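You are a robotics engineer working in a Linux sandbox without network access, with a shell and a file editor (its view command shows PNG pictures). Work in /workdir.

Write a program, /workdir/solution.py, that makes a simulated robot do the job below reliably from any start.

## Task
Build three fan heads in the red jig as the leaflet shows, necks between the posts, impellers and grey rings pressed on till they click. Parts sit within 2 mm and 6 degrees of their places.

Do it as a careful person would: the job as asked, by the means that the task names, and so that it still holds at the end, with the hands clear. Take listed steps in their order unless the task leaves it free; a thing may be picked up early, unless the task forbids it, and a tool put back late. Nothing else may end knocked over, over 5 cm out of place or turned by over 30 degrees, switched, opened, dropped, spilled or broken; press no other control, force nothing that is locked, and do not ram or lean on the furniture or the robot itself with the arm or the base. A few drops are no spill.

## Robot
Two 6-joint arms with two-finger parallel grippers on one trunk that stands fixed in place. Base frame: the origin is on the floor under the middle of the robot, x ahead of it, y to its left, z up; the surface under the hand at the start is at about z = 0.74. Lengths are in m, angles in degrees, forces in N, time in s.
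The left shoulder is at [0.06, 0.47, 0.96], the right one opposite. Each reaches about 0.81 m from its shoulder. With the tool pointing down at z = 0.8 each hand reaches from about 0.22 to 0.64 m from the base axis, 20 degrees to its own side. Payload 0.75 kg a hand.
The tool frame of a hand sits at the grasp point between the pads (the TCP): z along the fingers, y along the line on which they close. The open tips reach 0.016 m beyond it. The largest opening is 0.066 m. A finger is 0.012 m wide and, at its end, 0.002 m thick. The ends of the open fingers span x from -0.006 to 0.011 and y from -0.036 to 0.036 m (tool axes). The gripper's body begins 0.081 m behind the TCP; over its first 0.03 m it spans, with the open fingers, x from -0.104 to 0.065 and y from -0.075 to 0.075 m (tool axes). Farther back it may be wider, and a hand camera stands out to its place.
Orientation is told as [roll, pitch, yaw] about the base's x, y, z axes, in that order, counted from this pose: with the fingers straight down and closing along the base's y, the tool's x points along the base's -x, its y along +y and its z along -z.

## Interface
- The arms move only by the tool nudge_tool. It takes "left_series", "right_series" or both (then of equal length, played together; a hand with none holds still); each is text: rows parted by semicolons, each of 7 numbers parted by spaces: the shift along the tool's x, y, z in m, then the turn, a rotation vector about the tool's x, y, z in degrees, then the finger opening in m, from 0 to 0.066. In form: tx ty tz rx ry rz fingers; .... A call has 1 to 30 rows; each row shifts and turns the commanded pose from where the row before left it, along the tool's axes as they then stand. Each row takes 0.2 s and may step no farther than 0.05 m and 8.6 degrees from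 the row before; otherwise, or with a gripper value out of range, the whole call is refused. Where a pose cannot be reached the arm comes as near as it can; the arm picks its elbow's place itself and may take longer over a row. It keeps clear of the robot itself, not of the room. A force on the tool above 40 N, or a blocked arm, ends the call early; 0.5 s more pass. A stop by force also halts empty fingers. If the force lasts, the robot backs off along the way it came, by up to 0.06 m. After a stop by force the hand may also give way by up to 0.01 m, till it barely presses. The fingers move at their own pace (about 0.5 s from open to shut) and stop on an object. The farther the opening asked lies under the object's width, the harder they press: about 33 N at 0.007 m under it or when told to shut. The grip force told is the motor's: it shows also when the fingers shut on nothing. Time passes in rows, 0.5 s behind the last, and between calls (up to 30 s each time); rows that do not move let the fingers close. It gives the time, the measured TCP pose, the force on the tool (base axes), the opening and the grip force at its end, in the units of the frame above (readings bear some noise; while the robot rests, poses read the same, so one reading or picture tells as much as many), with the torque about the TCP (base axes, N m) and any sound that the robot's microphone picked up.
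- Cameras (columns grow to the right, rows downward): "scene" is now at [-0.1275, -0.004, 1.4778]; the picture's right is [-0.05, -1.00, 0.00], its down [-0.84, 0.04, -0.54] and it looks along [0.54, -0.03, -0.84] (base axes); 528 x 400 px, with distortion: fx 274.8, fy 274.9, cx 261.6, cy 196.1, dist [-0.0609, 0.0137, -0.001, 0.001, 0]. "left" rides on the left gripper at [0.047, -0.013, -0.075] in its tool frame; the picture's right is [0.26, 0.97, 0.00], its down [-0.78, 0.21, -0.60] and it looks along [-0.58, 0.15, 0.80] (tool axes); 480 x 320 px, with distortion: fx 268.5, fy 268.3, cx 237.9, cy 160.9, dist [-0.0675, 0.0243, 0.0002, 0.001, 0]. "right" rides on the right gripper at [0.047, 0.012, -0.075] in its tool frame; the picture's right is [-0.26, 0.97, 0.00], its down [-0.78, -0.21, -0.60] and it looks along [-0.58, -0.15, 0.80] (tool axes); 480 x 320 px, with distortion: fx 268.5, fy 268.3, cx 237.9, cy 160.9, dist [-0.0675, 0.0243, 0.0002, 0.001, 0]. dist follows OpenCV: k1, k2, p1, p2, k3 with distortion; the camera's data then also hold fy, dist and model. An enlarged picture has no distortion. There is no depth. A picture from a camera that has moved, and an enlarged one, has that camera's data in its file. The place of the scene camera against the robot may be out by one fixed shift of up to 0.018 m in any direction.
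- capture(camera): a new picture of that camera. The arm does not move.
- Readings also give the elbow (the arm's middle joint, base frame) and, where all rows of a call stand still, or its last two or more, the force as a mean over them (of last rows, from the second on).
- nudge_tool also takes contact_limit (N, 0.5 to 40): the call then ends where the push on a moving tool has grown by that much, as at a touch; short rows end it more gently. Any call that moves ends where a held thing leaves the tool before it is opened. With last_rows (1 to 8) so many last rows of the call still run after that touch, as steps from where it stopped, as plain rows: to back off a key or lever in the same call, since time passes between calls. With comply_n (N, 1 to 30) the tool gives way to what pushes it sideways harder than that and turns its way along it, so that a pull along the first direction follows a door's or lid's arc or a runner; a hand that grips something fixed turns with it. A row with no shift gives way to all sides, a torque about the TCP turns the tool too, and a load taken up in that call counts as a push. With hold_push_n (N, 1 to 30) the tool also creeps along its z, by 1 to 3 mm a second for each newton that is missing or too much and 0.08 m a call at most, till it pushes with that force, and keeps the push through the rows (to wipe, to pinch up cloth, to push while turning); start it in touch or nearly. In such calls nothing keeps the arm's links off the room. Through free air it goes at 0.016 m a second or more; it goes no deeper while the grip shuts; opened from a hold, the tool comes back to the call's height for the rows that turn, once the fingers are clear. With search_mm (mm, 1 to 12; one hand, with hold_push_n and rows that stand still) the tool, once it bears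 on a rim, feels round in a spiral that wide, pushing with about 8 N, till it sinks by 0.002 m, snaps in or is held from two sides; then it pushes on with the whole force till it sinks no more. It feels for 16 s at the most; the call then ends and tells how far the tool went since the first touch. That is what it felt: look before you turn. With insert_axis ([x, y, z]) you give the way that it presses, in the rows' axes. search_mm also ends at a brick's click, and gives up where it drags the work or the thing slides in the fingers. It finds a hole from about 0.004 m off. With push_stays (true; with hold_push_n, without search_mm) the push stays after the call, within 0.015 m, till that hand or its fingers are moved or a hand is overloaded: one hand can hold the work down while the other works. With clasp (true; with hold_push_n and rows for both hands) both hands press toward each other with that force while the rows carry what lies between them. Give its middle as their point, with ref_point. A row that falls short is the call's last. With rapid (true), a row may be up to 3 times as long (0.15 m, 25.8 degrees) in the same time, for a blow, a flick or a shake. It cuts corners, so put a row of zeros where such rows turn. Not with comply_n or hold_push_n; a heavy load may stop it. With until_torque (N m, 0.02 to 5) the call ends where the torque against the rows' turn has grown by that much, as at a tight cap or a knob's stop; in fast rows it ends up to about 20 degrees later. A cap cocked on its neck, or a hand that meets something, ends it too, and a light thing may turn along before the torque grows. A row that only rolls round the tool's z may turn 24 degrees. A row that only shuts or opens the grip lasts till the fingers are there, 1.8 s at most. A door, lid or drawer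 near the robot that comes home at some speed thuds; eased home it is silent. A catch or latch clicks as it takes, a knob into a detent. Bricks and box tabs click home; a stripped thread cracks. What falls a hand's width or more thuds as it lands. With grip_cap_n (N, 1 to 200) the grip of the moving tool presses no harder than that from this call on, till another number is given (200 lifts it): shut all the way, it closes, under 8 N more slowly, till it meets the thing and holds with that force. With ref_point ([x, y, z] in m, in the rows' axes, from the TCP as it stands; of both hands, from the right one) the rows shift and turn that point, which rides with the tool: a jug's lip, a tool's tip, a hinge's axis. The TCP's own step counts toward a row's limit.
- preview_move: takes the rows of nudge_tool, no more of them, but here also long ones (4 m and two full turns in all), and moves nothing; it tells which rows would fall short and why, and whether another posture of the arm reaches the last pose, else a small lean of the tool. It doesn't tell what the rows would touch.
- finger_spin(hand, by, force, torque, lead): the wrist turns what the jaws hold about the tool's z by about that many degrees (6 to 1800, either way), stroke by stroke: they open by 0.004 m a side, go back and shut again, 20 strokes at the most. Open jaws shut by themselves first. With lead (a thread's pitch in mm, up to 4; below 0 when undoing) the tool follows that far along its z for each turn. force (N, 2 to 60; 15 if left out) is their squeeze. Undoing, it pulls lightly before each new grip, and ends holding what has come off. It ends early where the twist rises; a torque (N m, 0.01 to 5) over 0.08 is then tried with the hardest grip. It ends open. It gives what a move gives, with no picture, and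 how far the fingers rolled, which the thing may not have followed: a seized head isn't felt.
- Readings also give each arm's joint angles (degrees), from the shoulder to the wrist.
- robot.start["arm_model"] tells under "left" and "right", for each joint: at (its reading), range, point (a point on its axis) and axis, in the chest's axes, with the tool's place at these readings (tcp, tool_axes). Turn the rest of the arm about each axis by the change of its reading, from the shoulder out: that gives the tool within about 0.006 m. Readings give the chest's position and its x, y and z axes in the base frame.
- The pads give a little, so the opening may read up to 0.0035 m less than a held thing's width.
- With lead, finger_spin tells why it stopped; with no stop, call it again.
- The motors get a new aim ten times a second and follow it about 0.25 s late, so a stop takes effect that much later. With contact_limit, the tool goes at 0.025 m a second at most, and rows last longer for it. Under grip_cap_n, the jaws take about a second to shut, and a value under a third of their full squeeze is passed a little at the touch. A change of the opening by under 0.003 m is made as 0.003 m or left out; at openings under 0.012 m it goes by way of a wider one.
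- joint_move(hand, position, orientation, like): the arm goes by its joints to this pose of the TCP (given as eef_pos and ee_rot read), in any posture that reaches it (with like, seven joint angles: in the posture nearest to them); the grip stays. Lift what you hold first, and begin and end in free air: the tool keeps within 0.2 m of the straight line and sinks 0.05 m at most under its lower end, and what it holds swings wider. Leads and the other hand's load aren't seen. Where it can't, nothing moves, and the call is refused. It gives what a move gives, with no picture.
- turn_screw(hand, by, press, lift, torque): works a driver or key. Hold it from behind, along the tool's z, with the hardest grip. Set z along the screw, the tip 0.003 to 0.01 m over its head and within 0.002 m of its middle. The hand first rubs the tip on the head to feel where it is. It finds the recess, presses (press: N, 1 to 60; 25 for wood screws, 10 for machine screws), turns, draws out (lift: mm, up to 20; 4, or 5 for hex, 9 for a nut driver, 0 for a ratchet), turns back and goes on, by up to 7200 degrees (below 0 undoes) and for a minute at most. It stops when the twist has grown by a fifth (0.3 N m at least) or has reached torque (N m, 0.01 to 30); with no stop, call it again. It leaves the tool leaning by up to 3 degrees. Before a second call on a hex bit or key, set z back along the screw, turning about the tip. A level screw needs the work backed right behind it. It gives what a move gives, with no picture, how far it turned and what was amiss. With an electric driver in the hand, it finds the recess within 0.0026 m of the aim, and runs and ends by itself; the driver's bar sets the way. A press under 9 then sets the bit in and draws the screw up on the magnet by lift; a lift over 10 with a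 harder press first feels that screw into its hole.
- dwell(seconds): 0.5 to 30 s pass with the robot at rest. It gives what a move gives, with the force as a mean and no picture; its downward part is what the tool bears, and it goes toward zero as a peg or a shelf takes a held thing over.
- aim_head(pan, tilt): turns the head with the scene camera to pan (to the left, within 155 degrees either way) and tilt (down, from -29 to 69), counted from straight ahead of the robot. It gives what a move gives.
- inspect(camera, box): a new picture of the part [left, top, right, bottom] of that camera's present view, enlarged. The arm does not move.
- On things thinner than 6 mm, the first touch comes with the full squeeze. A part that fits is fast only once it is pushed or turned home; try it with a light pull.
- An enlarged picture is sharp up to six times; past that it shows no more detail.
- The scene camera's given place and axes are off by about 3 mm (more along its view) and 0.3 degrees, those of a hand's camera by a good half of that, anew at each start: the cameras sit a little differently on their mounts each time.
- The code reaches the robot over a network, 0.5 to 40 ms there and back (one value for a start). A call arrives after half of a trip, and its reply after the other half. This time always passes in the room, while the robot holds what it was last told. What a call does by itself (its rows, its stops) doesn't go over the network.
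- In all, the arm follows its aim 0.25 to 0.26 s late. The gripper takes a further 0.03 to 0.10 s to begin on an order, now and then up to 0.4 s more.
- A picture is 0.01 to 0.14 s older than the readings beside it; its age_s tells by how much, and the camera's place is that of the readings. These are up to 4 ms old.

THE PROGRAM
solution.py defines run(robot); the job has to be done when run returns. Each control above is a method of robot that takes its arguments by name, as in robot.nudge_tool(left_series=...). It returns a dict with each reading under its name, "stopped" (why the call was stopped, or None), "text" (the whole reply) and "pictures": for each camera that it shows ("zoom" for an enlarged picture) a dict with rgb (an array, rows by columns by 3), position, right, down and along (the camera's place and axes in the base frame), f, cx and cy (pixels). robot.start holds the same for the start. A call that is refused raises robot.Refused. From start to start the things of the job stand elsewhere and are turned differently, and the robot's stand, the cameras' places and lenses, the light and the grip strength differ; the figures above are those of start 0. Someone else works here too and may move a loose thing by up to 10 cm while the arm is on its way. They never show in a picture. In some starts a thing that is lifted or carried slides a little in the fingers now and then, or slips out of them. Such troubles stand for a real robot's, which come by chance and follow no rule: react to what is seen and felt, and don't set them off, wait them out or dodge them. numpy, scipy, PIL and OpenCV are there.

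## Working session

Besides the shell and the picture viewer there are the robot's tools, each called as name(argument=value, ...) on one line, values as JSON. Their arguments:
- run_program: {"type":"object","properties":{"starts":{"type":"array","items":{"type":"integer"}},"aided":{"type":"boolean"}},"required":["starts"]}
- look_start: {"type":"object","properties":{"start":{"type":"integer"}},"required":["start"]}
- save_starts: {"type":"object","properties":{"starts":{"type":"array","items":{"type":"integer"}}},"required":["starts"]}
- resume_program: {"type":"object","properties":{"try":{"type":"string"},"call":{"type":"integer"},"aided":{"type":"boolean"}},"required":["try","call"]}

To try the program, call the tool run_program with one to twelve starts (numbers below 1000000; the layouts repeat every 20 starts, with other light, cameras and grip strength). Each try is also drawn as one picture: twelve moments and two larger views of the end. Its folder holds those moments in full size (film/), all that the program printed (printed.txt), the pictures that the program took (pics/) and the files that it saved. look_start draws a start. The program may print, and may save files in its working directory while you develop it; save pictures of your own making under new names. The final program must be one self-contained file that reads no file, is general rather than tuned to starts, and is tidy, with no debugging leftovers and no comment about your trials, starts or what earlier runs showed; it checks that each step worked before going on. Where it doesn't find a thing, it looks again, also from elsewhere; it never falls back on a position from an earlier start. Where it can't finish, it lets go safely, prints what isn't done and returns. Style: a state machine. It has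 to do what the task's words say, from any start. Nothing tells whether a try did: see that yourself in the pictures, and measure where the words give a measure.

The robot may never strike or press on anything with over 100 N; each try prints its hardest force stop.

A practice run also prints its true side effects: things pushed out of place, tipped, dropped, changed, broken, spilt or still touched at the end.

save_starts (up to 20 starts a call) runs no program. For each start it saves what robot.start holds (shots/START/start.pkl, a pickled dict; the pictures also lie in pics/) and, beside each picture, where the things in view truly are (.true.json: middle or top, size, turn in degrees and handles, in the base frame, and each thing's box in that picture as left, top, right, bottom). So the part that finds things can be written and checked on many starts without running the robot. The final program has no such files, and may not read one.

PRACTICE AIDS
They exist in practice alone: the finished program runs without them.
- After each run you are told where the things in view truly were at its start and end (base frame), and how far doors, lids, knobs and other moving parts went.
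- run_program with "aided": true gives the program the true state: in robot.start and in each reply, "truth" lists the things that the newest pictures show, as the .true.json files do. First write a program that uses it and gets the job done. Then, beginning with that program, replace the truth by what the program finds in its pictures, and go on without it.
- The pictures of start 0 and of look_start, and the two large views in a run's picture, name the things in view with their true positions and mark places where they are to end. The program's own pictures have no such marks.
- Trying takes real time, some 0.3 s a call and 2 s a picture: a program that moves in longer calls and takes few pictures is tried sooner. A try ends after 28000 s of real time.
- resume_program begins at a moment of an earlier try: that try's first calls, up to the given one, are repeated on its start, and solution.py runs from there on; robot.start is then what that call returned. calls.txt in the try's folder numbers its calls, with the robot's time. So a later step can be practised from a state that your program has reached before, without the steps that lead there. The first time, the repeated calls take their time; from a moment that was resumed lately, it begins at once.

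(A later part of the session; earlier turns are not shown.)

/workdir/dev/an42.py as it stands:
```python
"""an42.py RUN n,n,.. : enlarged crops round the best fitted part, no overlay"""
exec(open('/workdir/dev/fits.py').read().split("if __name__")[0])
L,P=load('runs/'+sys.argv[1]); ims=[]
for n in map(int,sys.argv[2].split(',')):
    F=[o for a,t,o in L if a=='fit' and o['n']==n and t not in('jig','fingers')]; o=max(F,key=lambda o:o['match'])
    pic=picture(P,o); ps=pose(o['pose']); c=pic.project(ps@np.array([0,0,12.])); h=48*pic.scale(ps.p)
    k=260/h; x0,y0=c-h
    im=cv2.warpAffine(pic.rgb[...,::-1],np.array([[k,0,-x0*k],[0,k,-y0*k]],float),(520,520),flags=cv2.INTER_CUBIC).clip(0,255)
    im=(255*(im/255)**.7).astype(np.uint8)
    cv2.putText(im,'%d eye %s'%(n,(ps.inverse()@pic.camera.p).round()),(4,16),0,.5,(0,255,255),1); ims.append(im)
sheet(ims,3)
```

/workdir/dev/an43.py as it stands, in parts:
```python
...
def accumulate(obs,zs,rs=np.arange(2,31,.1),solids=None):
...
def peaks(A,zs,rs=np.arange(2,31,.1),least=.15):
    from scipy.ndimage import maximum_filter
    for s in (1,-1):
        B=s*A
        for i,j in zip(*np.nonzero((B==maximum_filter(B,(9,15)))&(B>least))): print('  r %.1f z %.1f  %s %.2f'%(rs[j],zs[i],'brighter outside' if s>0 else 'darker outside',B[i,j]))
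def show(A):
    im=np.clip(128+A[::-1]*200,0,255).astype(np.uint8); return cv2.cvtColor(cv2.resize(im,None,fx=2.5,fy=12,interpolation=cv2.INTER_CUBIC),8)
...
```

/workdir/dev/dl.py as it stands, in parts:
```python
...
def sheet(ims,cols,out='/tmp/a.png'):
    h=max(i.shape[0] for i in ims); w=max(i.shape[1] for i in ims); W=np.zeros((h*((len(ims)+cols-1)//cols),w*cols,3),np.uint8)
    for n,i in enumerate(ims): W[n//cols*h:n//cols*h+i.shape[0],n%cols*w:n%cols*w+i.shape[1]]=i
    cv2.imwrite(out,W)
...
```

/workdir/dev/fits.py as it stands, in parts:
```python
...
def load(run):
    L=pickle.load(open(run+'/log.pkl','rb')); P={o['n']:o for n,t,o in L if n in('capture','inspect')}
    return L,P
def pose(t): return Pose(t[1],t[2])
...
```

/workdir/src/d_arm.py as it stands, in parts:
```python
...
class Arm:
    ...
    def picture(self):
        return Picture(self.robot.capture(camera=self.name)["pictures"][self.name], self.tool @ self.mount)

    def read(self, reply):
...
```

```bash
cd /workdir; cat src/c_vision.py; cat src/e_bench.py
```

```text
# ---------------------------------------------------------------- vision

class Picture:
    """A picture with its lens and the pose of its camera in the world.

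    downward: whether it shows things from above, the only view in which their contrasts are known.
    """

    def __init__(self, data, camera):
        self.rgb = data["rgb"].astype(np.float32)
        self.size = np.array(self.rgb.shape[1::-1])
        self.focal = np.array([data["f"], data.get("fy", data["f"])])
        self.centre = np.array([data["cx"], data["cy"]])
        self.distortion = data.get("dist", np.zeros(5))
        self.camera, self.downward = camera, camera.R[2, 2] < -0.5

    def project(self, points):
        local = (np.asarray(points, float) - self.camera.p) @ self.camera.R
        x, y = (np.clip(local[..., i] / np.maximum(local[..., 2], 1.0), -1.5, 1.5) for i in (0, 1))
        k1, k2, p1, p2 = self.distortion[:4]
        r2 = x * x + y * y
        gain = 1 + k1 * r2 + k2 * r2 * r2
        return self.centre + self.focal * np.stack([x * gain + 2 * p1 * x * y + p2 * (r2 + 2 * x * x),
                                                    y * gain + 2 * p2 * x * y + p1 * (r2 + 2 * y * y)], -1)

    def contains(self, pixels, border=4):
        return ((pixels > border) & (pixels < self.size - 1 - border)).all(-1)

    def scale(self, point):
        """Pixels to a millimetre at that point."""
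        return self.focal[0] / max((point - self.camera.p) @ self.camera.R[:, 2], 1.0)

    def along_view(self, pose, distances):
        """The pose shifted away from the camera by each of the distances."""
        return [Pose(pose.p + distance * unit(pose.p - self.camera.p), pose.R) for distance in distances]

    def trace(self, edges, pose):
        """Pixels of the edge samples, and the directions to their left."""
        pixels = self.project(pose @ edges[:, POINT])
        along = unit(self.project(pose @ (edges[:, POINT] + 0.01 * edges[:, TANGENT])) - pixels)
        return pixels, along[:, ::-1] * [1, -1]

    def visible(self, shape, pose, others=()):
        """The samples of the shape's edges that nothing known hides from this camera."""
        edges, eye = carried(shape.edges, pose), self.camera.p
        points = edges[:, POINT]
        seen = (unit(eye - points) * edges[:, FACE]).sum(1) > edges[:, LEAST]
        seen &= self.contains(self.project(points))
        for other, where, margin in [(shape, pose, -0.3)] + [(*thing, 1.0) for thing in others]:
            if other.solids and seen.any():
                seen[seen] = ~other.hides(where, eye, points[seen], margin)
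        return shape.edges[seen]

    def find_edges(self, pixels, normals, contrast, reach):
        """Offset along each normal to the likeliest edge of the expected contrast, and its strength."""
        steps = np.arange(-reach - 3, reach + 3.1, 0.5)
        lines = pixels[:, None] + steps[:, None] * normals[:, None]
        sideways = normals[:, None, ::-1] * [1, -1]
        colours = np.mean([sample(self.rgb, lines + k * sideways) for k in (-1.3, 0, 1.3)], axis=0)
        response = answer(2 * gaussian_filter1d(colours, 1.5, axis=1, order=1), contrast[:, None] * self.downward)
        before, here, after = response[:, :-2], response[:, 1:-1], response[:, 2:]
        steps = steps[1:-1]
        merit = here * (here >= before) * (here > after) * (np.abs(steps) <= reach) * np.exp(-(steps / reach) ** 2)
        best = np.arange(len(pixels)), merit.argmax(1)
        bend = np.minimum(before[best] - 2 * here[best] + after[best], -1e-6)
        offsets = steps[best[1]] + np.clip(0.25 * (before[best] - after[best]) / bend, -0.5, 0.5)
        return offsets, here[best] * (merit[best] > 0) * self.contains(pixels, 2)

    def slopes(self, stride):
        """How the colours change across and down the picture, blurred to suit steps of that many pixels."""
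        blurred = cv2.GaussianBlur(self.rgb, (0, 0), 0.6 + 0.5 * stride)
        slopes = np.stack([cv2.Sobel(blurred, -1, 1, 0), cv2.Sobel(blurred, -1, 0, 1)], -1) * stride / 8
        slopes[[0, -1]] = slopes[:, [0, -1]] = 0
        return slopes

    def score(self, slopes, pixels, normals, contrast):
        """For each row of pixels, how well they lie on edges with these normals and contrasts."""
        u, v = np.clip(np.rint(pixels).astype(int), 0, self.size - 1).transpose(2, 0, 1)
        response = answer(np.einsum("snck,nk->snc", slopes[v, u], normals), contrast * self.downward)
        return (response / (np.abs(response) + 10)).sum(1) / max(12, len(normals))

    def search(self, edges, poses, radius):
        """The best of the poses, with the shift in the picture, up to radius, that lays its edges on the picture's."""
        stride = max(1.0, radius / 20)
        slopes = self.slopes(stride)
        shifts = np.mgrid[-radius:radius + 0.1:stride, -radius:radius + 0.1:stride].reshape(2, -1).T
        edges = edges[::max(1, len(edges) // 150)]
        results = []
        for pose in poses:
            pixels, normals = self.trace(edges, pose)
            scores = self.score(slopes, pixels + shifts[:, None], normals, edges[:, CONTRAST])
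            results.append((scores.max(), pose, shifts[scores.argmax()]))
        return max(results, key=lambda result: result[0])[1:]

    def plain(self, places):
        """Which places have no edge near them."""
        edgy = np.linalg.norm(self.slopes(2.0), axis=(2, 3)) > 12
        near = cv2.distanceTransform(np.uint8(~edgy), cv2.DIST_L2, 3)
        return sample(near, self.project(places)[:, None])[:, 0] > 28 * self.scale(places.mean(0))

    def scan(self, shape, turns, places, spacing):
        """The best few poses, that far apart, for a shape among all the turns and places."""
        if not len(places):
            return []
        slopes, scores, counts = self.slopes(1.5), [], []
        for turn in turns:
            pose = Pose(places.mean(0), turn)
            edges = self.visible(shape, pose)
            counts.append([len(edges)])
            edges = edges[::max(1, len(edges) // 60)]
            points, normals = edges[:, POINT] @ pose.R.T, self.trace(edges, pose)[1]
            scores.append(np.concatenate([self.score(slopes, self.project(some[:, None] + points), normals, edges[:, CONTRAST])
                                          for some in np.array_split(places, 1 + len(places) // 500)]))
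        scores = np.multiply(scores, counts) / max(1, np.max(counts))
        poses, turns, scores = [], np.array(turns)[np.argmax(scores, 0)], np.max(scores, 0)
        while len(poses) < 6 and scores.max() > 0.15:
            best = scores.argmax()
            poses.append(Pose(places[best], turns[best]))
            scores[apart(places, places[best]) < spacing] = 0
        return poses


def grid(xs, ys, z, step):
    x, y = np.mgrid[xs[0]:xs[1]:step, ys[0]:ys[1]:step].reshape(2, -1)
    return np.c_[x, y, np.full(len(x), z)]


def given_camera(data):
    """The pose that the robot tells for a picture's camera, in its base frame."""
    return Pose(1000 * np.array(data["position"]),
                Rotation.from_matrix(np.c_[data["right"], data["down"], data["along"]]).as_matrix())


def enlarge(robot, name, picture, points):
    """A new, enlarged picture of that part of a camera's picture which holds the points."""
    pixels, size = picture.project(points), picture.size
    half = size / 2 * np.clip((np.ptp(pixels, axis=0) / size).max(), 1 / 6, 1)
    middle = np.clip((pixels.min(0) + pixels.max(0)) / 2, half, size - half)
    frame = [int(v) for v in np.r_[middle - half, middle + half]]
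    return Picture(robot.inspect(camera=name, box=frame)["pictures"]["zoom"], picture.camera)


def sample(image, pixels):
    return cv2.remap(image, pixels.astype(np.float32), None, cv2.INTER_LINEAR, borderMode=cv2.BORDER_REPLICATE)


def answer(slopes, contrast):
    """How strongly slopes of colour show the expected contrast."""
    return np.where(contrast.any(-1), (slopes * contrast).sum(-1), np.linalg.norm(slopes, axis=-1))


class Fit:
    """The pose that lays a shape's edges on those in a picture.

    doubt: how far the guess may be out (three shifts and three turns, in its own axes).
    radius: how far to search round the guess, and round each of the other starts.
    slack: how far an edge may still lie from its place after that search.
    match: the share of the edge samples in view that lie on an edge of the picture.
    proof: the same, but less so if fewer samples are in view than from straight above.
    """

    def __init__(self, picture, shape, guess, doubt, others=(), radius=0.0, starts=(), slack=1.3):
        self.picture, self.shape, self.guess, self.doubt = picture, shape, guess, doubt
        self.pose, self.match, self.count = guess, 0.0, 0
        weights = np.kron(np.eye(2), guess.R) / doubt
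        self.trust = weights @ weights.T
        edges = picture.visible(shape, guess, others)
        if len(edges) < 12:
            return
        scale = picture.scale(guess.p)
        if radius:
            self.pose, shift = picture.search(edges, [guess, *starts], radius * scale)
            pixels, normals = picture.trace(edges, self.pose)
            self.adjust(edges, pixels + shift, normals, np.ones(len(edges)), 20.0)
        for reach in np.geomspace(max(2.5, slack * scale), max(1.5, 0.5 * scale), 3 if slack < 2 else 7):
            edges = picture.visible(shape, self.pose, others)
            if len(edges) < 12:
                return
            pixels, normals = picture.trace(edges, self.pose)
            offsets, strength = picture.find_edges(pixels, normals, edges[:, CONTRAST], reach)
            misses = self.adjust(edges, pixels + offsets[:, None] * normals, normals,
                                 np.clip(strength / 3 - 0.3, 0, 1.5), reach / 4)
        self.edges, self.count = edges, len(edges)
        self.agrees = (np.abs(misses) < max(0.7, 0.2 * scale)) & (strength > 2)
        self.match = self.agrees.mean()

    @property
    def proof(self):
        from_above = (self.shape.edges[:, FACE] @ UP > self.shape.edges[:, LEAST]).sum()
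        return self.match * min(1.0, self.count / from_above)

    def adjust(self, edges, targets, normals, weights, spread):
        """Robust Gauss-Newton steps toward the found edges; returns the misses in pixels."""
        def misses(pose):
            return ((self.picture.project(pose @ edges[:, POINT]) - targets) * normals).sum(1)

        for _ in range(4):
            miss = misses(self.pose)
            slopes = np.transpose([misses(self.pose.moved(step)) - miss for step in 1e-3 * np.eye(6)]) / 1e-3
            weighted = slopes.T * weights / (1 + (miss / spread) ** 2)
            self.firmness = weighted @ slopes
            pull = weighted @ miss + self.trust @ self.guess.step_to(self.pose)
            self.pose = self.pose.moved(-np.linalg.solve(self.firmness + self.trust, pull))
        return misses(self.pose)


def fit_anyhow(picture, kind, guess, doubt, others, enough, radius=0.0, turn=0.0):
    """Fits a part round the guess, then round other places and tilts till the match is good enough."""
    best = Fit(picture, kind.shape, guess, doubt, others, radius, kind.turned(guess, turn))
    if best.match < max(enough, 0.5):
        fit = Fit(picture, kind.shape, best.pose, [3, 3, 2, 4, 4, 8], others, 3, kind.turned(best.pose, 13))
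        best = fit if fit.match > best.match + 0.08 else best
    for reach, tilts in ((4, [8]), (12, [15, 28])):
        if best.match < enough:
            starts = kind.turned(guess, max(turn, 26)) + kind.tilted(best.pose, *tilts)
            fit = Fit(picture, kind.shape, guess, [5, 5, 4, 10, 10, 10], others, max(reach, radius), starts, 2.5)
            best = fit if fit.match > best.match + 0.16 else best
    return best


def fit_motor(picture, guess, others):
    """Fits a motor to an enlarged picture.  Its tilt shows only in where the shaft points."""
    pose = max((Fit(picture, MOTOR_FACE, start, [3, 3, 1, 0.1, 0.1, 0.1], others, 6, slack=0.6)
                for start in picture.along_view(guess @ BOSS_TOP, (0, 4, -4))), key=lambda fit: fit.match).pose
    turns = [pose.R @ rotation(*turn) for turn in grid((-30, 31), (-30, 31), 0, 2.5)]
    fit = max((Fit(picture, MOTOR_END, start, [1, 1, 2, 2, 2, 0.1], others, slack=0.4)
               for start in [pose] + picture.scan(SHAFT, turns, pose.p[None], 1)), key=lambda fit: fit.match)
    fit.pose = fit.pose @ BOSS_TOP.inverse()
    return fit


def triangulate(views, kind, guess):
    """The pose of a part that agrees best with pictures from several sides, and the proof for it.

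    views: pairs of a picture and the things that may hide the part in it.
    """
    pose = guess
    for radius, doubt in ((6, [3, 3, 5, 4, 4, 5]), (1, [1, 1, 2, 2, 2, 2]), (1, [1, 1, 0.5, 0.5, 0.5, 1])):
        fits = [Fit(picture, kind.shape, pose, doubt, others, radius) for picture, others in views]
        good = [fit for fit in fits if fit.match > 0.4]
        if not good:
            return guess, 0.0
        firmness = sum(fit.firmness for fit in good) + good[0].trust
        pose = pose.moved(np.linalg.solve(firmness, sum(fit.firmness @ pose.step_to(fit.pose) for fit in good)))
    return pose, np.median([fit.proof for fit in fits])


# ---------------------------------------------------------------- the bench

class Part:
    """A part: loose while it has no seat, and done once it is checked to be home."""

    def __init__(self, kind, pose):
        self.kind, self.pose, self.seat = kind, pose, None
        self.clicked = self.done = False
        self.misses = 0

    @property
    def thing(self):
        return self.kind.shape, self.pose


class Bench:
    """What stands on the bench, as the scene camera and the hands have seen it."""

    def __init__(self, robot):
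        self.robot, self.parts, self.free_places = robot, [], np.zeros((0, 3))
        self.wide = self.camera = self.base = None
        self.mirages, self.last_seen, self.fallen = [], {}, set()

    def things(self, near, but=None, within=150):
        """Shapes and poses of the jig and of the parts near a point."""
        return [(JIG, Pose())] + [part.thing for part in self.parts
                                  if part is not but and apart(part.pose.p, near) < within]

    def rise(self, points, floor, but=None):
        """How far the points have to rise to pass well over the floor's height and all that stands below them."""
        floors = np.where((self.base.inverse() @ points)[:, 0] > STAND_FRONT, floor, STAND_TOP - JIG_HEIGHT)
        outlines = [seat @ [(-44, y, POST_HEIGHT) for y in (-12, 12)] for seat in SEATS]
        for outline in outlines + [part.pose @ part.kind.outline for part in self.parts if part is not but]:
            over = apart(points[:, None], outline).min(1) < 24
            floors[over] = np.maximum(floors[over], outline[:, 2].max())
        return max(0.0, (floors + 16 - points[:, 2]).max())

    def find_jig(self, pan, tilt):
        """Aims the head and places the scene camera and the robot's base in the world."""
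        self.robot.aim_head(pan=pan, tilt=tilt)
        data = self.robot.capture(camera="scene")["pictures"]["scene"]
        self.wide = Picture(data, given_camera(data))
        turns = [rotation(z=yaw) for yaw in range(-24, 25, 8)]
        for guess in self.wide.scan(JIG, turns, grid((330, 760), (-260, 260), JIG_HEIGHT, 5), 60)[:3]:
            picture = enlarge(self.robot, "scene", self.wide, guess @ [(x, y, 0) for x in (-100, 100) for y in (-200, 200)])
            fit = Fit(picture, JIG, guess, [20, 20, 10, 0.2, 0.2, 8], radius=10, slack=6)
            if fit.match > 0.55:
                self.camera = fit.pose.inverse() @ picture.camera
                self.base = Pose(np.r_[fit.pose.p[:2], JIG_HEIGHT], rotation(z=fit.pose.yaw)).inverse()
                return True
        return False

    def survey(self):
        """Notes where there is room to stand a part, and returns the likeliest of the parts that are lacking."""
        sightings, free = [], []
        for x in (220, 500):
            for y in range(-660, 400, 240):
                corners = [(x + dx, y + dy, JIG_HEIGHT) for dx in (-30, 330) for dy in (-40, 280)]
                picture = enlarge(self.robot, "scene", self.wide, corners)
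                picture.camera = self.camera
                places = self.base @ grid((x, x + 280), (y, y + 240), JIG_HEIGHT + TRAY, 2.5)
                plain = picture.plain(places)
                free.append(places[plain])
                sightings += self.sight_parts(picture, places[~plain])
        self.free_places, self.mirages, found = np.vstack(free), [], []
        for _, kind, pose in sorted(sightings, key=lambda sighting: -sighting[0]):
            clear = all(apart(pose.p, part.pose.p) > kind.radius + part.kind.radius - 8 for part in self.parts + found)
            if clear and self.lacks(kind) > sum(part.kind is kind for part in found):
                found.append(Part(kind, pose))
                self.last_seen.setdefault(kind, pose.p)
        return found

    def sight_parts(self, picture, places):
        for kind in filter(self.lacks, LEAFLET_ORDER):
            for guess in picture.scan(kind.shape, kind.upright, places, 25):
                fit = Fit(picture, kind.shape, guess, [5, 5, 1.5, 0.3, 0.3, 10], radius=3, starts=kind.turned(guess))
                if fit.match > 0.55:
                    yield fit.match, kind, fit.pose

    def ways_to_lie(self, kind):
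        """The kind, and if one of them has fallen, also the ways it may be overturned."""
        return [kind.proper] + kind.proper.overturned * (kind.proper in self.fallen)

    def sight_stray(self, picture, kind, middle, gripper):
        """Parts not yet known, with their proofs, in a view from above: level or aslant, on the bench or on other things."""
        things, fits = self.things(middle, within=220), []
        for z in (TRAY, 8, 24, 42, 58) if kind.aslant else (TRAY, 8):
            places = middle * (1, 1, 0) + grid((-120, 120), (-120, 120), z, 2)
            borne = np.min([shape.distance(pose, places) for shape, pose in things], axis=0) < kind.radius
            seen = picture.contains(picture.project(places), 20) & ~picture.plain(places)
            places = places[seen & (borne | (z < 10)) & self.unexplained(kind, places)]
            turns = kind.upright + kind.aslant * (z > TRAY)
            fits += [Fit(picture, kind.shape, guess, [5, 5, 6, 6, 6, 10], things + [gripper], 3, slack=2.5)
                     for guess in picture.scan(kind.shape, turns, places, 15)]
        fits = [fit_anyhow(picture, kind, fit.pose, fit.doubt, things + [gripper], 0.7, 3, 180)
                for fit in sorted(fits, key=lambda fit: -fit.proof)[:6]]
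        return [(fit.proof, Part(kind, fit.pose)) for fit in fits if fit.proof > 0.45 and self.unexplained(kind, fit.pose.p)]

    def unexplained(self, kind, places, but=None):
        """At which places a sighting is not merely that of a known part.  Any part has details like a motor's."""
        fresh = np.ones(places.shape[:-1], bool)
        for part in self.parts + self.mirages:
            distance, rise = apart(places, part.pose.p), np.abs(places[..., 2] - part.pose.p[2])
            if part is not but and kind.proper is MOTOR:
                fresh &= distance > part.kind.radius + 5
            elif part is not but and part.kind.proper is kind.proper:
                fresh &= (distance > kind.radius / 2) | (rise > kind.height - 2)
        return fresh

    def lacks(self, kind):
        return len(SEATS) - sum(part.kind.proper is kind for part in self.parts)

    def free_spots(self, part):
        """A few clear places between the arms to stand a part on."""
        places, spots = self.free_places, []
        for place in places[np.argsort(apart(places, self.base @ (345, 0, 0)))[:6000:15]]:
            clear = (apart(places, place) < 30).sum() > 0.97 * np.pi * (30 / 2.5) ** 2
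            alone = all(apart(other.pose.p, place) > 100 for other in self.parts if other is not part)
            if clear and alone and all(apart(spot.p, place) > 45 for spot in spots):
                spots.append(Pose((*place[:2], MAT)))
        return spots[:5]

    def lose(self, part):
        """Notes that a part is no longer where it was."""
        self.parts.remove(part)
        self.last_seen[part.kind.proper] = part.pose.p

    def in_seat(self, seat, kind):
        return next((part for part in self.parts if part.seat == seat and part.kind is kind), None)

    def missing(self, seats):
        """The kinds and seats still to be done, in the leaflet's order."""
        done = [(part.kind, part.seat) for part in self.parts if part.done]
        return [(kind, seat) for kind in LEAFLET_ORDER for seat in seats if (kind, seat) not in done]
```

```bash
cd /workdir; export OMP_NUM_THREADS=1; python3 dev/an42.py 033_start70 87,89,95,1074,1079,1083,1198,1200,1204 && echo ok
```

```text
ok
```

View /tmp/a.png

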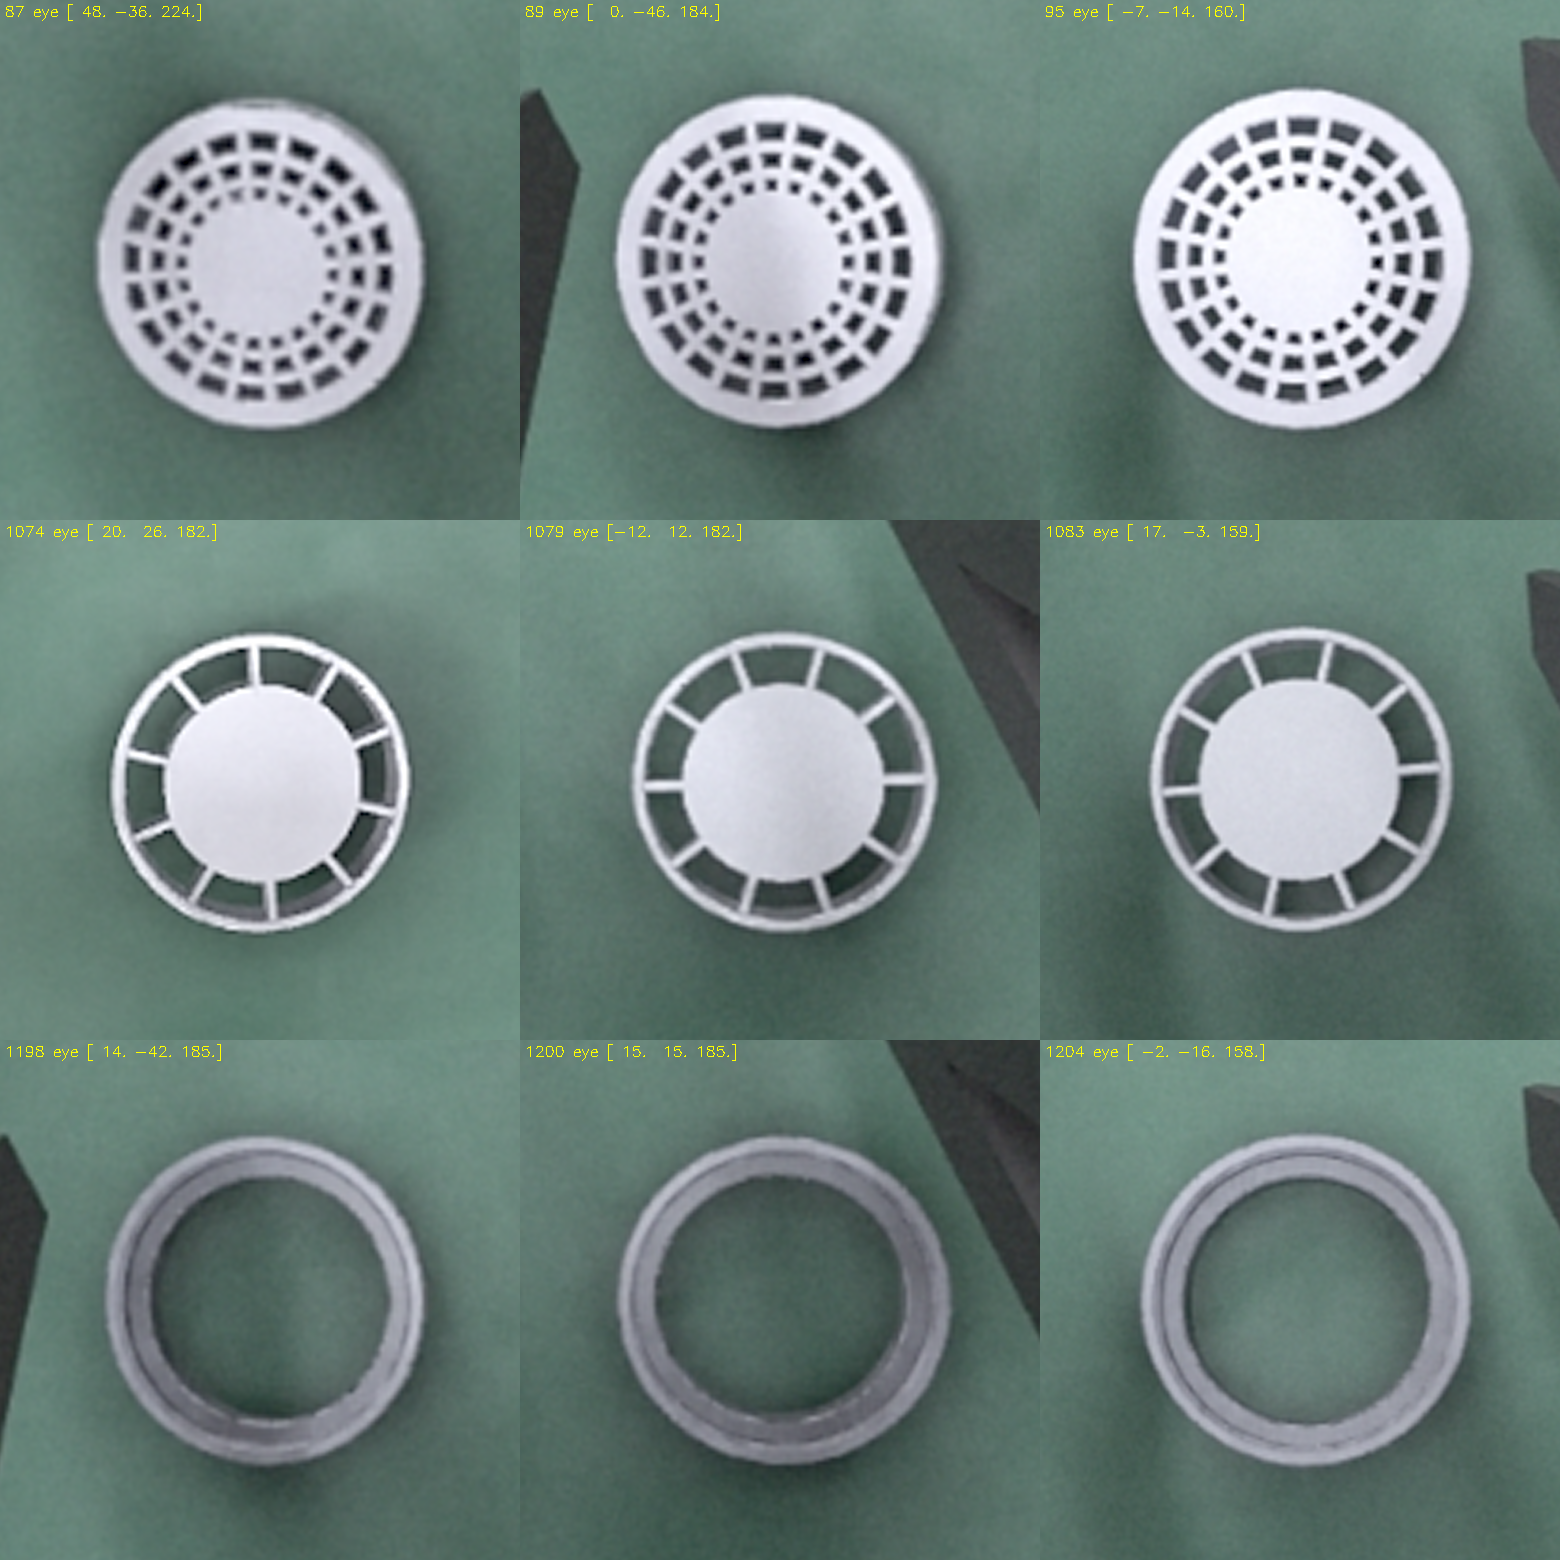

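```bash
cd /workdir; export OMP_NUM_THREADS=1; cat > dev/an45.py <<'EOF'
exec(open('/workdir/dev/an43.py').read().split("if __name__=='__main__':\n    L,P=load('runs/031")[0])
L,P=load('runs/033_start70'); zs=np.arange(-2,20,.5); ims=[]
for name,rng in (('rear grille#0',[(85,104),(214,232)]),('circuit board carrier#0',[(1070,1094)]),('grey ring#0',[(1194,1215)])):
    F={}
    for a,t,o in L:
        if a=='fit' and t==name and any(lo<=o['n']<=hi for lo,hi in rng) and o['match']>.5: F.setdefault(o['n'],o)
    obs=[(picture(P,o),pose(o['pose'])) for o in F.values()]
    A=accumulate(obs,zs); print(name,len(obs)); peaks(A,zs,least=.12); ims.append(show(A))
sheet(ims,2)
EOF
python3 dev/an45.py
```

```text
rear grille#0 14
  r 23.5 z 17.0  brighter outside 0.67
  r 14.1 z 17.5  brighter outside 0.62
  r 18.5 z 18.0  brighter outside 0.68
  r 12.6 z -2.0  darker outside 0.15
  r 12.5 z 3.0  darker outside 0.14
  r 12.1 z 17.5  darker outside 0.61
  r 15.9 z 17.5  darker outside 0.67
  r 20.4 z 17.5  darker outside 0.71
  r 27.9 z 17.5  darker outside 0.84
circuit board carrier#0 8
  r 23.4 z 16.5  brighter outside 0.77
  r 20.7 z -2.0  darker outside 0.14
  r 25.1 z 16.5  darker outside 0.83
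  r 16.6 z 17.0  darker outside 0.80
grey ring#0 8
  r 22.0 z 7.5  brighter outside 0.64
  r 26.3 z 9.0  brighter outside 0.51
  r 24.9 z 9.5  darker outside 0.35
  r 28.2 z 12.5  darker outside 0.71
```

```bash
cd /workdir; grep -c "GAUGE" runs/*/log.txt | grep -v ":0"; cat dev/dl.py | head -40; sed -n 1,200p dev/mk.sh; grep -n "class Fit\|def NAME\|NAME *=" -A14 dev/dbg.py 2>/dev/null | head -80; ls dev
```

```text
runs/022_start48/log.txt:17
runs/023_start46/log.txt:34
runs/024_start53/log.txt:2
runs/024_start55/log.txt:1
runs/024_start56/log.txt:24
runs/024_start57/log.txt:1
runs/027_start56/log.txt:1
runs/027_start58/log.txt:3
runs/027_start74/log.txt:3
runs/028_start59/log.txt:4
runs/028_start60/log.txt:50
runs/028_start76/log.txt:1
runs/028_start94/log.txt:1
runs/029_start59/log.txt:6
runs/029_start61/log.txt:1
runs/029_start63/log.txt:1
runs/030_start64/log.txt:2
runs/030_start65/log.txt:1
runs/030_start68/log.txt:1
runs/030_start69/log.txt:1
runs/031_start73/log.txt:1
runs/031_start75/log.txt:1
runs/031_start77/log.txt:11
runs/031_start78/log.txt:2
runs/032_start77/log.txt:1
runs/033_start70/log.txt:18
import sys,pickle,glob; sys.path.insert(0,'/workdir/dev')
for f in sorted(glob.glob('/workdir/src/[a-m]_*.py')): exec(compile(open(f).read(),f,'exec'))
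np.set_printoptions(linewidth=200,suppress=True,precision=2,legacy='1.25')
def draw(pic,items,k=2,gain=1.0):
    im=cv2.convertScaleAbs(cv2.resize(pic.rgb[...,::-1],None,fx=k,fy=k,interpolation=cv2.INTER_CUBIC).clip(0,255),alpha=gain)
    for it in items:
        if isinstance(it,tuple): E,pose=it; good=np.ones(len(E),bool)
        elif it.count: E,pose,good=it.edges,it.pose,it.agrees
        else: continue
        for u,g in zip(pic.project(pose@E[:,POINT]),good): cv2.circle(im,tuple(np.round(((u+.5)*k-.5)*16).astype(int)),16 if k<2 else 22,(0,255,0) if g else (0,0,255),-1,cv2.LINE_AA,4)
    return im
def sheet(ims,cols,out='/tmp/a.png'):
    h=max(i.shape[0] for i in ims); w=max(i.shape[1] for i in ims); W=np.zeros((h*((len(ims)+cols-1)//cols),w*cols,3),np.uint8)
    for n,i in enumerate(ims): W[n//cols*h:n//cols*h+i.shape[0],n%cols*w:n%cols*w+i.shape[1]]=i
    cv2.imwrite(out,W)
def shape_ba(make,g0,sg,obs,reaches=(6,4,3,2,2)):
    """obs: list of [picture,pose,doubt,args]; make(g,*args)->Shape"""
    g=np.array(g0,float); g0=g.copy(); sg=np.array(sg,float); G=[o[1] for o in obs]
    for reach in reaches:
        M=[]
        for pic,pose,d,a in obs:
            S=make(g,*a); S.edges=np.c_[S.edges,np.arange(len(S.edges))]; E=pic.visible(S,pose); u,n=pic.trace(E,pose); off,st=pic.find_edges(u,n,E[:,CONTRAST],reach)
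            M.append((E[:,-1].astype(int),u+off[:,None]*n,n,np.sqrt(np.clip(st/3-.3,0,1.5))))
        def res(x):
            r=[(x[:len(g)]-g0)/sg]
            for i,((pic,_,d,a),(ix,t,n,w)) in enumerate(zip(obs,M)):
                s=x[len(g)+6*i:][:6]; m=((pic.project(G[i].moved(s)@make(x[:len(g)],*a).edges[ix][:,POINT])-t)*n).sum(1)
                c=reach/4; r+=[w*np.sign(m)*c*np.sqrt(np.log1p((m/c)**2)),s/d]
            return np.concatenate(r)
        x=least_squares(res,np.r_[g,np.concatenate([a.step_to(o[1]) for a,o in zip(G,obs)])],diff_step=None,max_nfev=8).x; g=x[:len(g)]
        for i,o in enumerate(obs): o[1]=G[i].moved(x[len(g)+6*i:][:6])
        print(reach,g)
    print(x[len(g):].reshape(-1,6))
    return g
#!/bin/sh
cd /workdir; cat src/[a-m]_*.py dev/log.py "$@" > solution.py
an10.py
an11.py
an13.py
an14.py
an15.py
an16.py
an17.py
an18.py
an19.py
an20.py
an21.py
an22.py
an23.py
an24.py
an25.py
an26.py
an27.py
an28.py
an29.py
an30.py
an31.py
an32.py
an33.py
an34.py
an35.py
an36.py
an37.py
an38.py
an39.py
an40.py
an41.py
an42.py
an43.py
an44.py
an45.py
an5.py
an6.py
an7.py
an8.py
an9.py
blade.py
calls.py
cam.py
circ.py
cover.py
crop.py
cu.py
dl.py
e1.py
e2.py
e3.py
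e4.py
e5.py
e6.py
e7.py
ed.py
err1.py
err2.py
final.sh
fing.py
fing2.py
fit0.py
fits.py
grip.py
jigba.py
jigfit.py
ld.py
lg.sh
log.py
mk.sh
mont.py
mstat.py
old_job.txt
path.py
plot.py
prof.py
prof2.py
replay.py
slides.py
src_031
stat.py
sweep.py
tri.py
tri2.py
x1.py
x2.py
x3.py
x4.py
x5.py
x6.py
x7.py
x8.py
xlib.py
```

```bash
cd /workdir; cat dev/log.py; export OMP_NUM_THREADS=1; python3 dev/an42.py 033_start70 333,335,337,339,473,475,477,479,481
```

```text
import pickle, time, traceback, sys
np.set_printoptions(linewidth=200, suppress=True, precision=1, legacy='1.25')
LOG = []; TXT = []; NOW = {'t': 0, 'n': 0}
def plain(v):
    if isinstance(v, Pose): return ('Pose', v.p, v.R)
    if isinstance(v, (list, tuple)): return [plain(x) for x in v]
    return v
class Logged:
    def __init__(s, r): s.r = r; s.start = r.start; s.Refused = r.Refused; LOG.append(('start', {}, r.start))
    def __getattr__(s, n):
        def f(**k):
            o = getattr(s.r, n)(**k); NOW['n'] += 1; NOW['t'] = o.get('t', NOW['t'])
            c = dict(o); c['n'] = NOW['n']
            if o.get('pictures'):
                c['pictures'] = {a: dict(b, rgb=cv2.imencode('.png', b['rgb'])[1]) for a, b in o['pictures'].items()}
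            LOG.append((n, k, c))
            extra = [l for l in o['text'].split('\n') if n not in ('capture', 'inspect') and not l.startswith(('t:', 'left_', 'right_', 'left joints', 'right joints', 'chest', 'head pan', 'stops so far'))]
            if extra or o.get('stopped'): say('  !!', n, o.get('stopped'), extra)
            return o
        return f
def NAME(K): return K.name + ('#%d' % K.proper.overturned.index(K) if K in K.proper.overturned else '')
def say(*a): TXT.append('%4d %5.0f ' % (NOW['n'], NOW['t']) + ' '.join(str(x) for x in a))
def note(tag, **k):
    LOG.append(('note', tag, k))
    if tag != 'stiff': say('   ', tag, *['%s=%s' % (a, round(b, 2) if isinstance(b, float) else b) for a, b in k.items()])
_fit = Fit.__init__
def _logged_fit(s, picture, shape, guess, doubt, others=(), *a, **k):
    _fit(s, picture, shape, guess, doubt, others, *a, **k)
    if picture.size[0] == 528 and NOW.get('state') in ('survey', 'begin'): return
    if NOW.get('state') == 'search' and s.match < 0.5: return
    names = {id(K.shape): NAME(K) for P in LEAFLET_ORDER for K in [P] + P.overturned}; names[id(JIG)] = 'jig'; names[id(MOTOR_END)] = 'close-up'; names[id(MOTOR_FACE)] = 'boss'
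    nm = names.get(id(shape), 'built' if not shape.solids else 'fingers')
    LOG.append(('fit', nm, dict(n=NOW['n'], camera=plain(picture.camera), guess=plain(guess), pose=plain(s.pose), match=s.match, count=s.count, doubt=doubt, a=plain(a), k={x: plain(y) for x, y in k.items()},
        others=[(names.get(id(o), 'fingers'), plain(p)) for o, p in others], edges=s.edges.astype(np.float32) if s.count else None, agrees=s.agrees if s.count else None)))
    say('      fit', nm, '%.2f/%d' % (s.match, s.count), guess.step_to(s.pose))
Fit.__init__ = _logged_fit
def save():
    with open('log.txt', 'w') as f: f.write('\n'.join(TXT) + '\n')
    with open('log.pkl', 'wb') as f: pickle.dump(LOG, f)
def traced(name):
    f = getattr(Job, name)
    def g(s, *a, **k):
        NOW['state'] = name; c = s.carry
        say(name, *((s.arm.name, s.part.kind.name, s.part.pose.p, 'seat', c.seat, 't%d h%d/%d' % (c.tilt, c.first_heading, c.last_heading)) if name == 'approach' else ()))
        return f(s, *a, **k)
    g.__name__ = name; setattr(Job, name, g)
```

View /tmp/a.png

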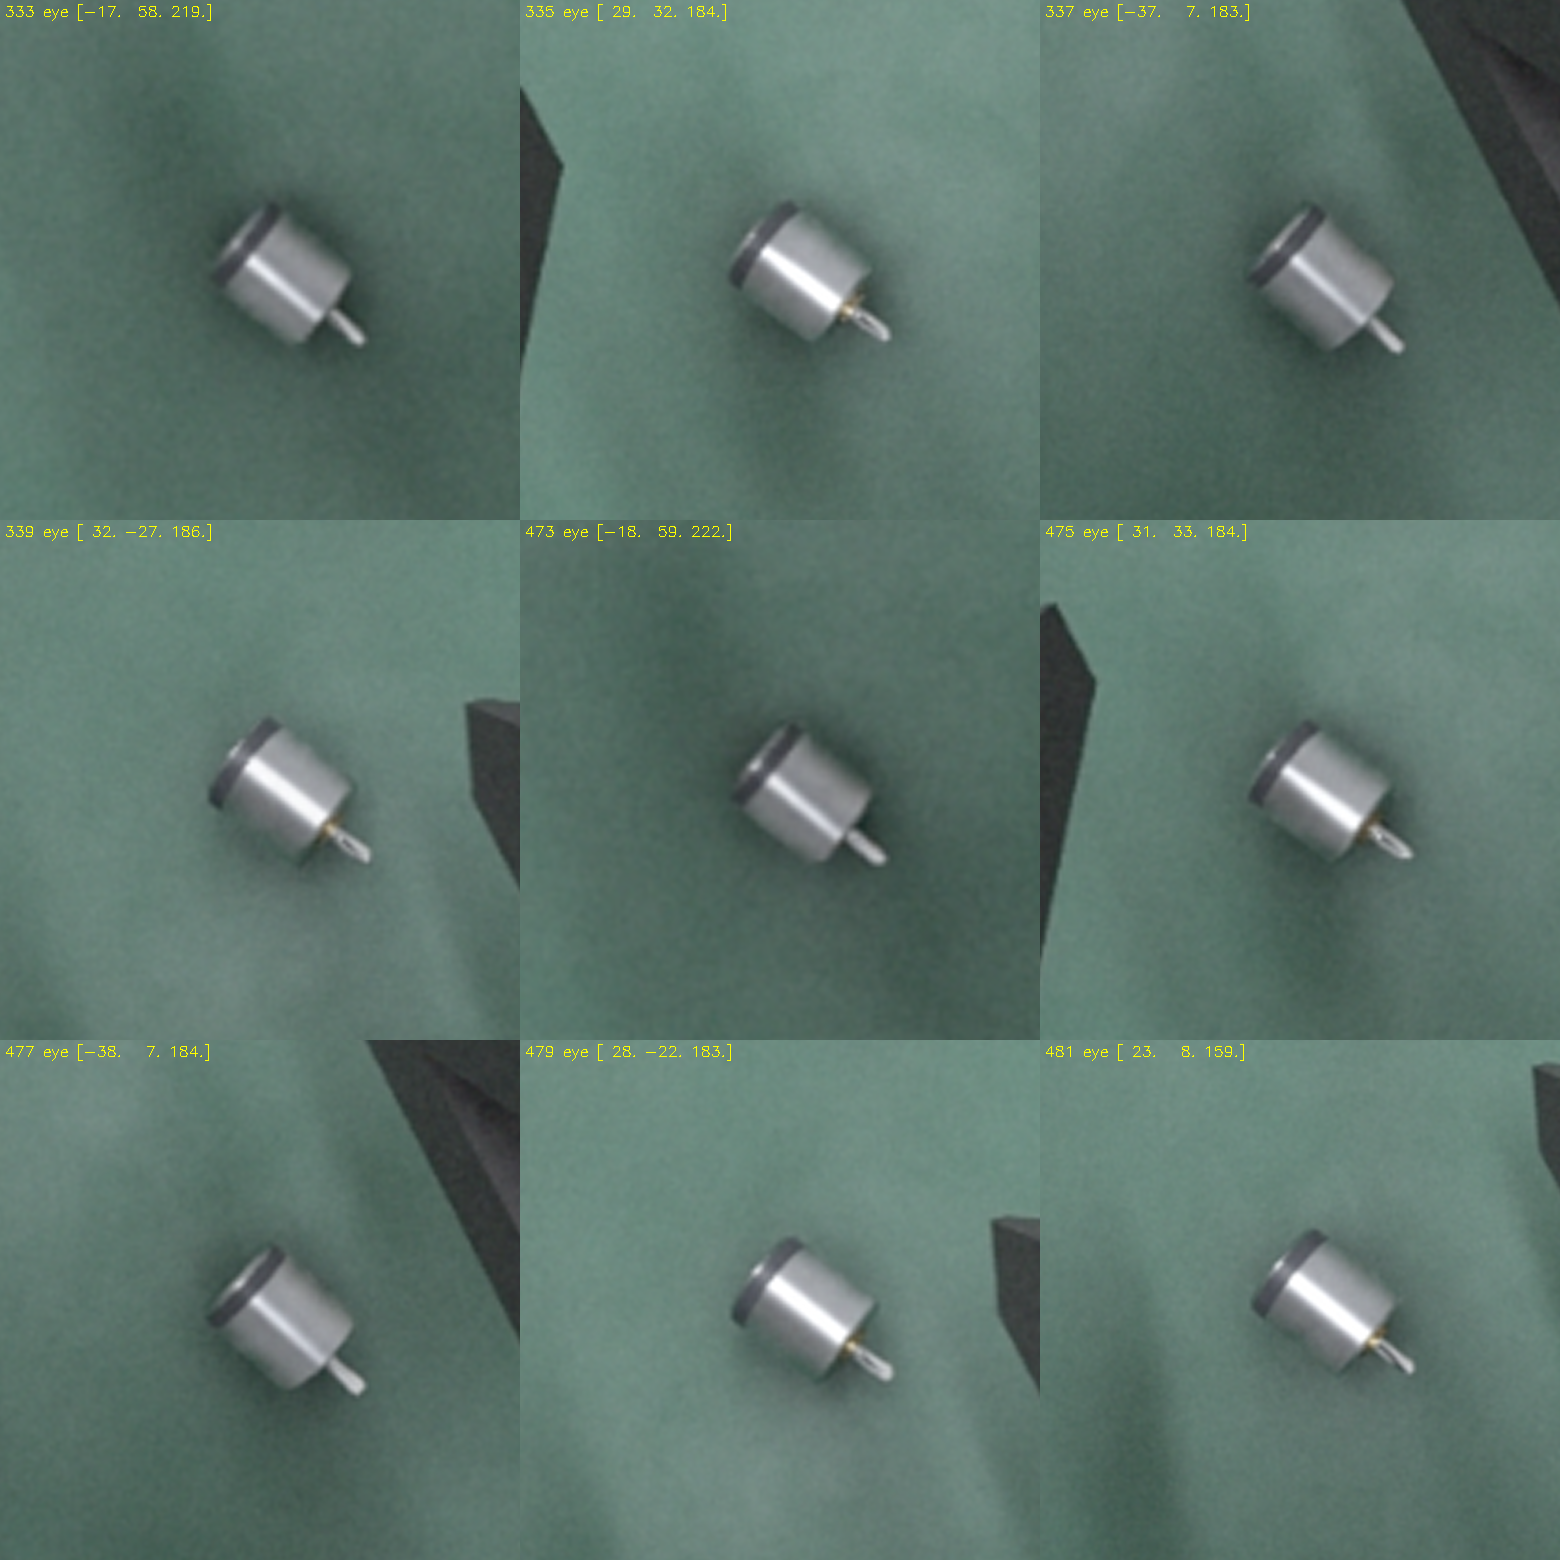

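```bash
cd /workdir; export OMP_NUM_THREADS=1; sed -n 60,170p src/a_geometry.py; grep "motor#0\|^ *[0-9]* *[0-9]* [A-Z]" runs/033_start70/log.txt | awk '$1>=328 && $1<=385' | cut -c1-120; python3 dev/fits.py runs/033_start70 335,337,346,348,354,356 3 1.3 best
```

```text
    def swung(self, point, turn):
        """Turned about a point, in the outer axes."""
        return Pose(point + turn @ (self.p - point), turn @ self.R)

    def raised(self, height, up=UP):
        return Pose(self.p + height * up, self.R)

    def step_to(self, other):
        turn = Rotation.from_matrix(other.R @ self.R.T).as_rotvec(degrees=True)
        return np.r_[other.p - self.p, turn]

    @property
    def tilt(self):
        return np.degrees(np.arccos(np.clip(self.R[2, 2], -1, 1)))

    @property
    def yaw(self):
        return np.degrees(np.arctan2(self.R[1, 0] - self.R[0, 1], self.R[0, 0] + self.R[1, 1]))


class Tube:
    """A solid ring about the z axis."""

    def __init__(self, inner, outer, bottom, top):
        self.inner, self.outer, self.bottom, self.top = inner or -99.0, outer, bottom, top

    def distance(self, points):
        r, z = np.hypot(points[..., 0], points[..., 1]), points[..., 2]
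        return np.maximum(np.maximum(r - self.outer, self.inner - r), np.maximum(z - self.top, self.bottom - z))

    def blocks(self, eye, points, margin):
        """Which sight lines from the points to the eye pass through the solid, grown by margin."""
        ray = eye - points + 1e-9
        ends = (np.array([[self.bottom - margin], [self.top + margin]]) - points[:, 2]) / ray[:, 2]
        first, last = np.clip(np.sort(ends, axis=0), 0, 1)
        nearest = -(points[:, :2] * ray[:, :2]).sum(1) / (ray[:, :2] ** 2).sum(1)
        r = [np.hypot(*(points[:, :2] + t[:, None] * ray[:, :2]).T)
             for t in (np.clip(nearest, first, last), first, last)]
        return (last > first) & (r[0] < self.outer + margin) & (np.maximum(r[1], r[2]) > self.inner - margin)


class Hull:
    """The convex solid round some corners."""

    def __init__(self, corners):
        planes = np.unique(ConvexHull(corners).equations.round(6), axis=0)
        self.normals, self.offsets = planes[:, :3], planes[:, 3]

    def distance(self, points):
        return (points @ self.normals.T + self.offsets).max(-1)

    def blocks(self, eye, points, margin):
        outside = points @ self.normals.T + self.offsets - margin
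        rate = (eye - points) @ self.normals.T + 1e-9
        crossing = -outside / rate
        first = np.where(rate < 0, crossing, 0).max(1).clip(0)
        return first < np.where(rate > 0, crossing, 1).min(1).clip(None, 1)


def box(xs, ys, zs):
    return Hull([(x, y, z) for x in xs for y in ys for z in zs])


# An edge is a table with a row for each sample point.  CONTRAST is the change of colour on crossing
# it to the left of its direction (zero: any change).  It shows only to an eye toward which FACE
# points by a cosine of LEAST or more.
POINT, TANGENT, CONTRAST, FACE, LEAST = slice(0, 3), slice(3, 6), slice(6, 9), slice(9, 12), 12
BRIGHT, RED, BLUE, ANY = unit(np.array([[1.0, 1, 1], [1, -1, 0], [-1, 0, 1], [0, 0, 0]]))


def curve(points, contrast, wall=0, least=0.1):
    """An edge through the points.  With wall=1 (-1) the wall on its right (left) must face the eye."""
    points = np.asarray(points, float)
    tangents = unit(np.gradient(points, axis=0))
    face = wall * np.cross(tangents, UP) if wall else np.tile(UP, (len(points), 1))
    return np.c_[points, tangents, np.tile(contrast, (len(points), 1)), face, np.full(len(points), least)]


def circle(r, z, contrast, at=(0, 0), **sight):
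    angles = np.linspace(0, 2 * np.pi, int(24 + 2.4 * r), endpoint=False)
    return curve(np.c_[at[0] + r * np.cos(angles), at[1] + r * np.sin(angles), z + 0 * angles], contrast, **sight)


def line(a, b, contrast, spacing=2.5, **sight):
    count = max(3, int(np.linalg.norm(np.subtract(a, b)) / spacing))
    return curve(np.linspace(a, b, count + 2)[1:-1], contrast, **sight)


def carried(edges, pose):
    edges = edges.copy()
    edges[:, POINT] = pose @ edges[:, POINT]
    edges[:, TANGENT] = edges[:, TANGENT] @ pose.R.T
    edges[:, FACE] = edges[:, FACE] @ pose.R.T
    return edges


class Shape:
    """Solids, which hide things and stand in the way, and the edges by which the shape is seen."""

    def __init__(self, solids, edges):
        self.solids, self.solids_frame, self.edges = solids, Pose(), np.vstack(edges)

    def distance(self, pose, points):
        local = (pose @ self.solids_frame).inverse() @ points
        return np.min([solid.distance(local) for solid in self.solids], axis=0)

    def hides(self, pose, eye, points, margin):
        back = (pose @ self.solids_frame).inverse()
        eye, points = back @ eye, back @ points
        return np.any([solid.blocks(eye, points, margin) for solid in self.solids], axis=0)
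 330   673 === LIES motor#0 [-214.6   19.7   -9.7] -59.99999999999999
 333   682       fit motor#0 0.65/98 [ 2.5  1.  -0.7  0.3  0.1  1. ]
 335   684       fit motor#0 0.64/98 [ 2.6  1.2 -0.8 -0.2 -0.1  0.5]
 337   688       fit motor#0 0.41/98 [ 3.2  1.9 -0.7  0.4  0.2 -0.5]
 337   688       fit motor#0 0.52/98 [-1.   0.3 -2.5  4.3  1.7 -0. ]
 339   691       fit motor#0 0.45/98 [ 1.5  1.1 -0.7 -0.1 -0.   3.9]
 339   691       fit motor#0 0.57/98 [ 0.4  0.1 -2.8 -1.6 -0.1 -0.6]
 341   694       fit motor#0 0.33/98 [ 1.1  0.4 -0.6 -0.  -0.   5.3]
 341   694       fit motor#0 0.50/98 [ 2.7  2.3 -3.7  0.1  1.2 -6.1]
 341   694 APPROACH right motor [-214.6   19.7   -9.7] lie1 seat None t21 h4/4 c12
 344   711       fit motor#0 0.22/98 [ 25.1   9.6   0.    0.    0.  -14.3]
 344   711       fit motor#0 0.28/100 [ -0.   -1.1  -0.1   1.4   0.  -13. ]
 344   711 GRASP
 346   714       fit motor#0 0.34/98 [ 1.9  0.3 -0.7 -0.   0.   1.6]
 346   714       fit motor#0 0.55/98 [ 0.1  1.3 -5.1  0.9  1.2  0. ]
 356   723 LIFT w 16.5 e [ 0.7  0.5 -0.2  0.8 -0.3  2.8]
 358   724       fit motor#0 0.68/66 [ 0.  -0.3 -0.   0.5  0.2  0.5]
 358   724 TRANSPORT
 360   733 OFFER
 361   733       fit motor#0 0.45/66 [ 0.3  0.1  0.4 -0.4  0.3  0.3]
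 361   733       fit motor#0 0.46/65 [-0.3 -0.1  0.6 -0.5 -0.7 -0.5]
 361   733       fit motor#0 0.35/74 [ 1.7  1.9 -0.7 -7.6 -0.9 -3.9]
 361   733       fit motor#0 0.48/63 [ 6.2 -1.8 -4.5 -9.8 -3.9 -5.8]
 362   737 TAKE_OVER left motor [-153.    14.   162.2] lie0 seat None t21 h140/-52 c13
 377   753 WITHDRAW
 380   762 LIFT w 16.5 e [ 0.  -0.5 -0.1 -0.1 -0.   0.3]
 383   763 TRANSPORT
 385   772 PUT_DOWN
```

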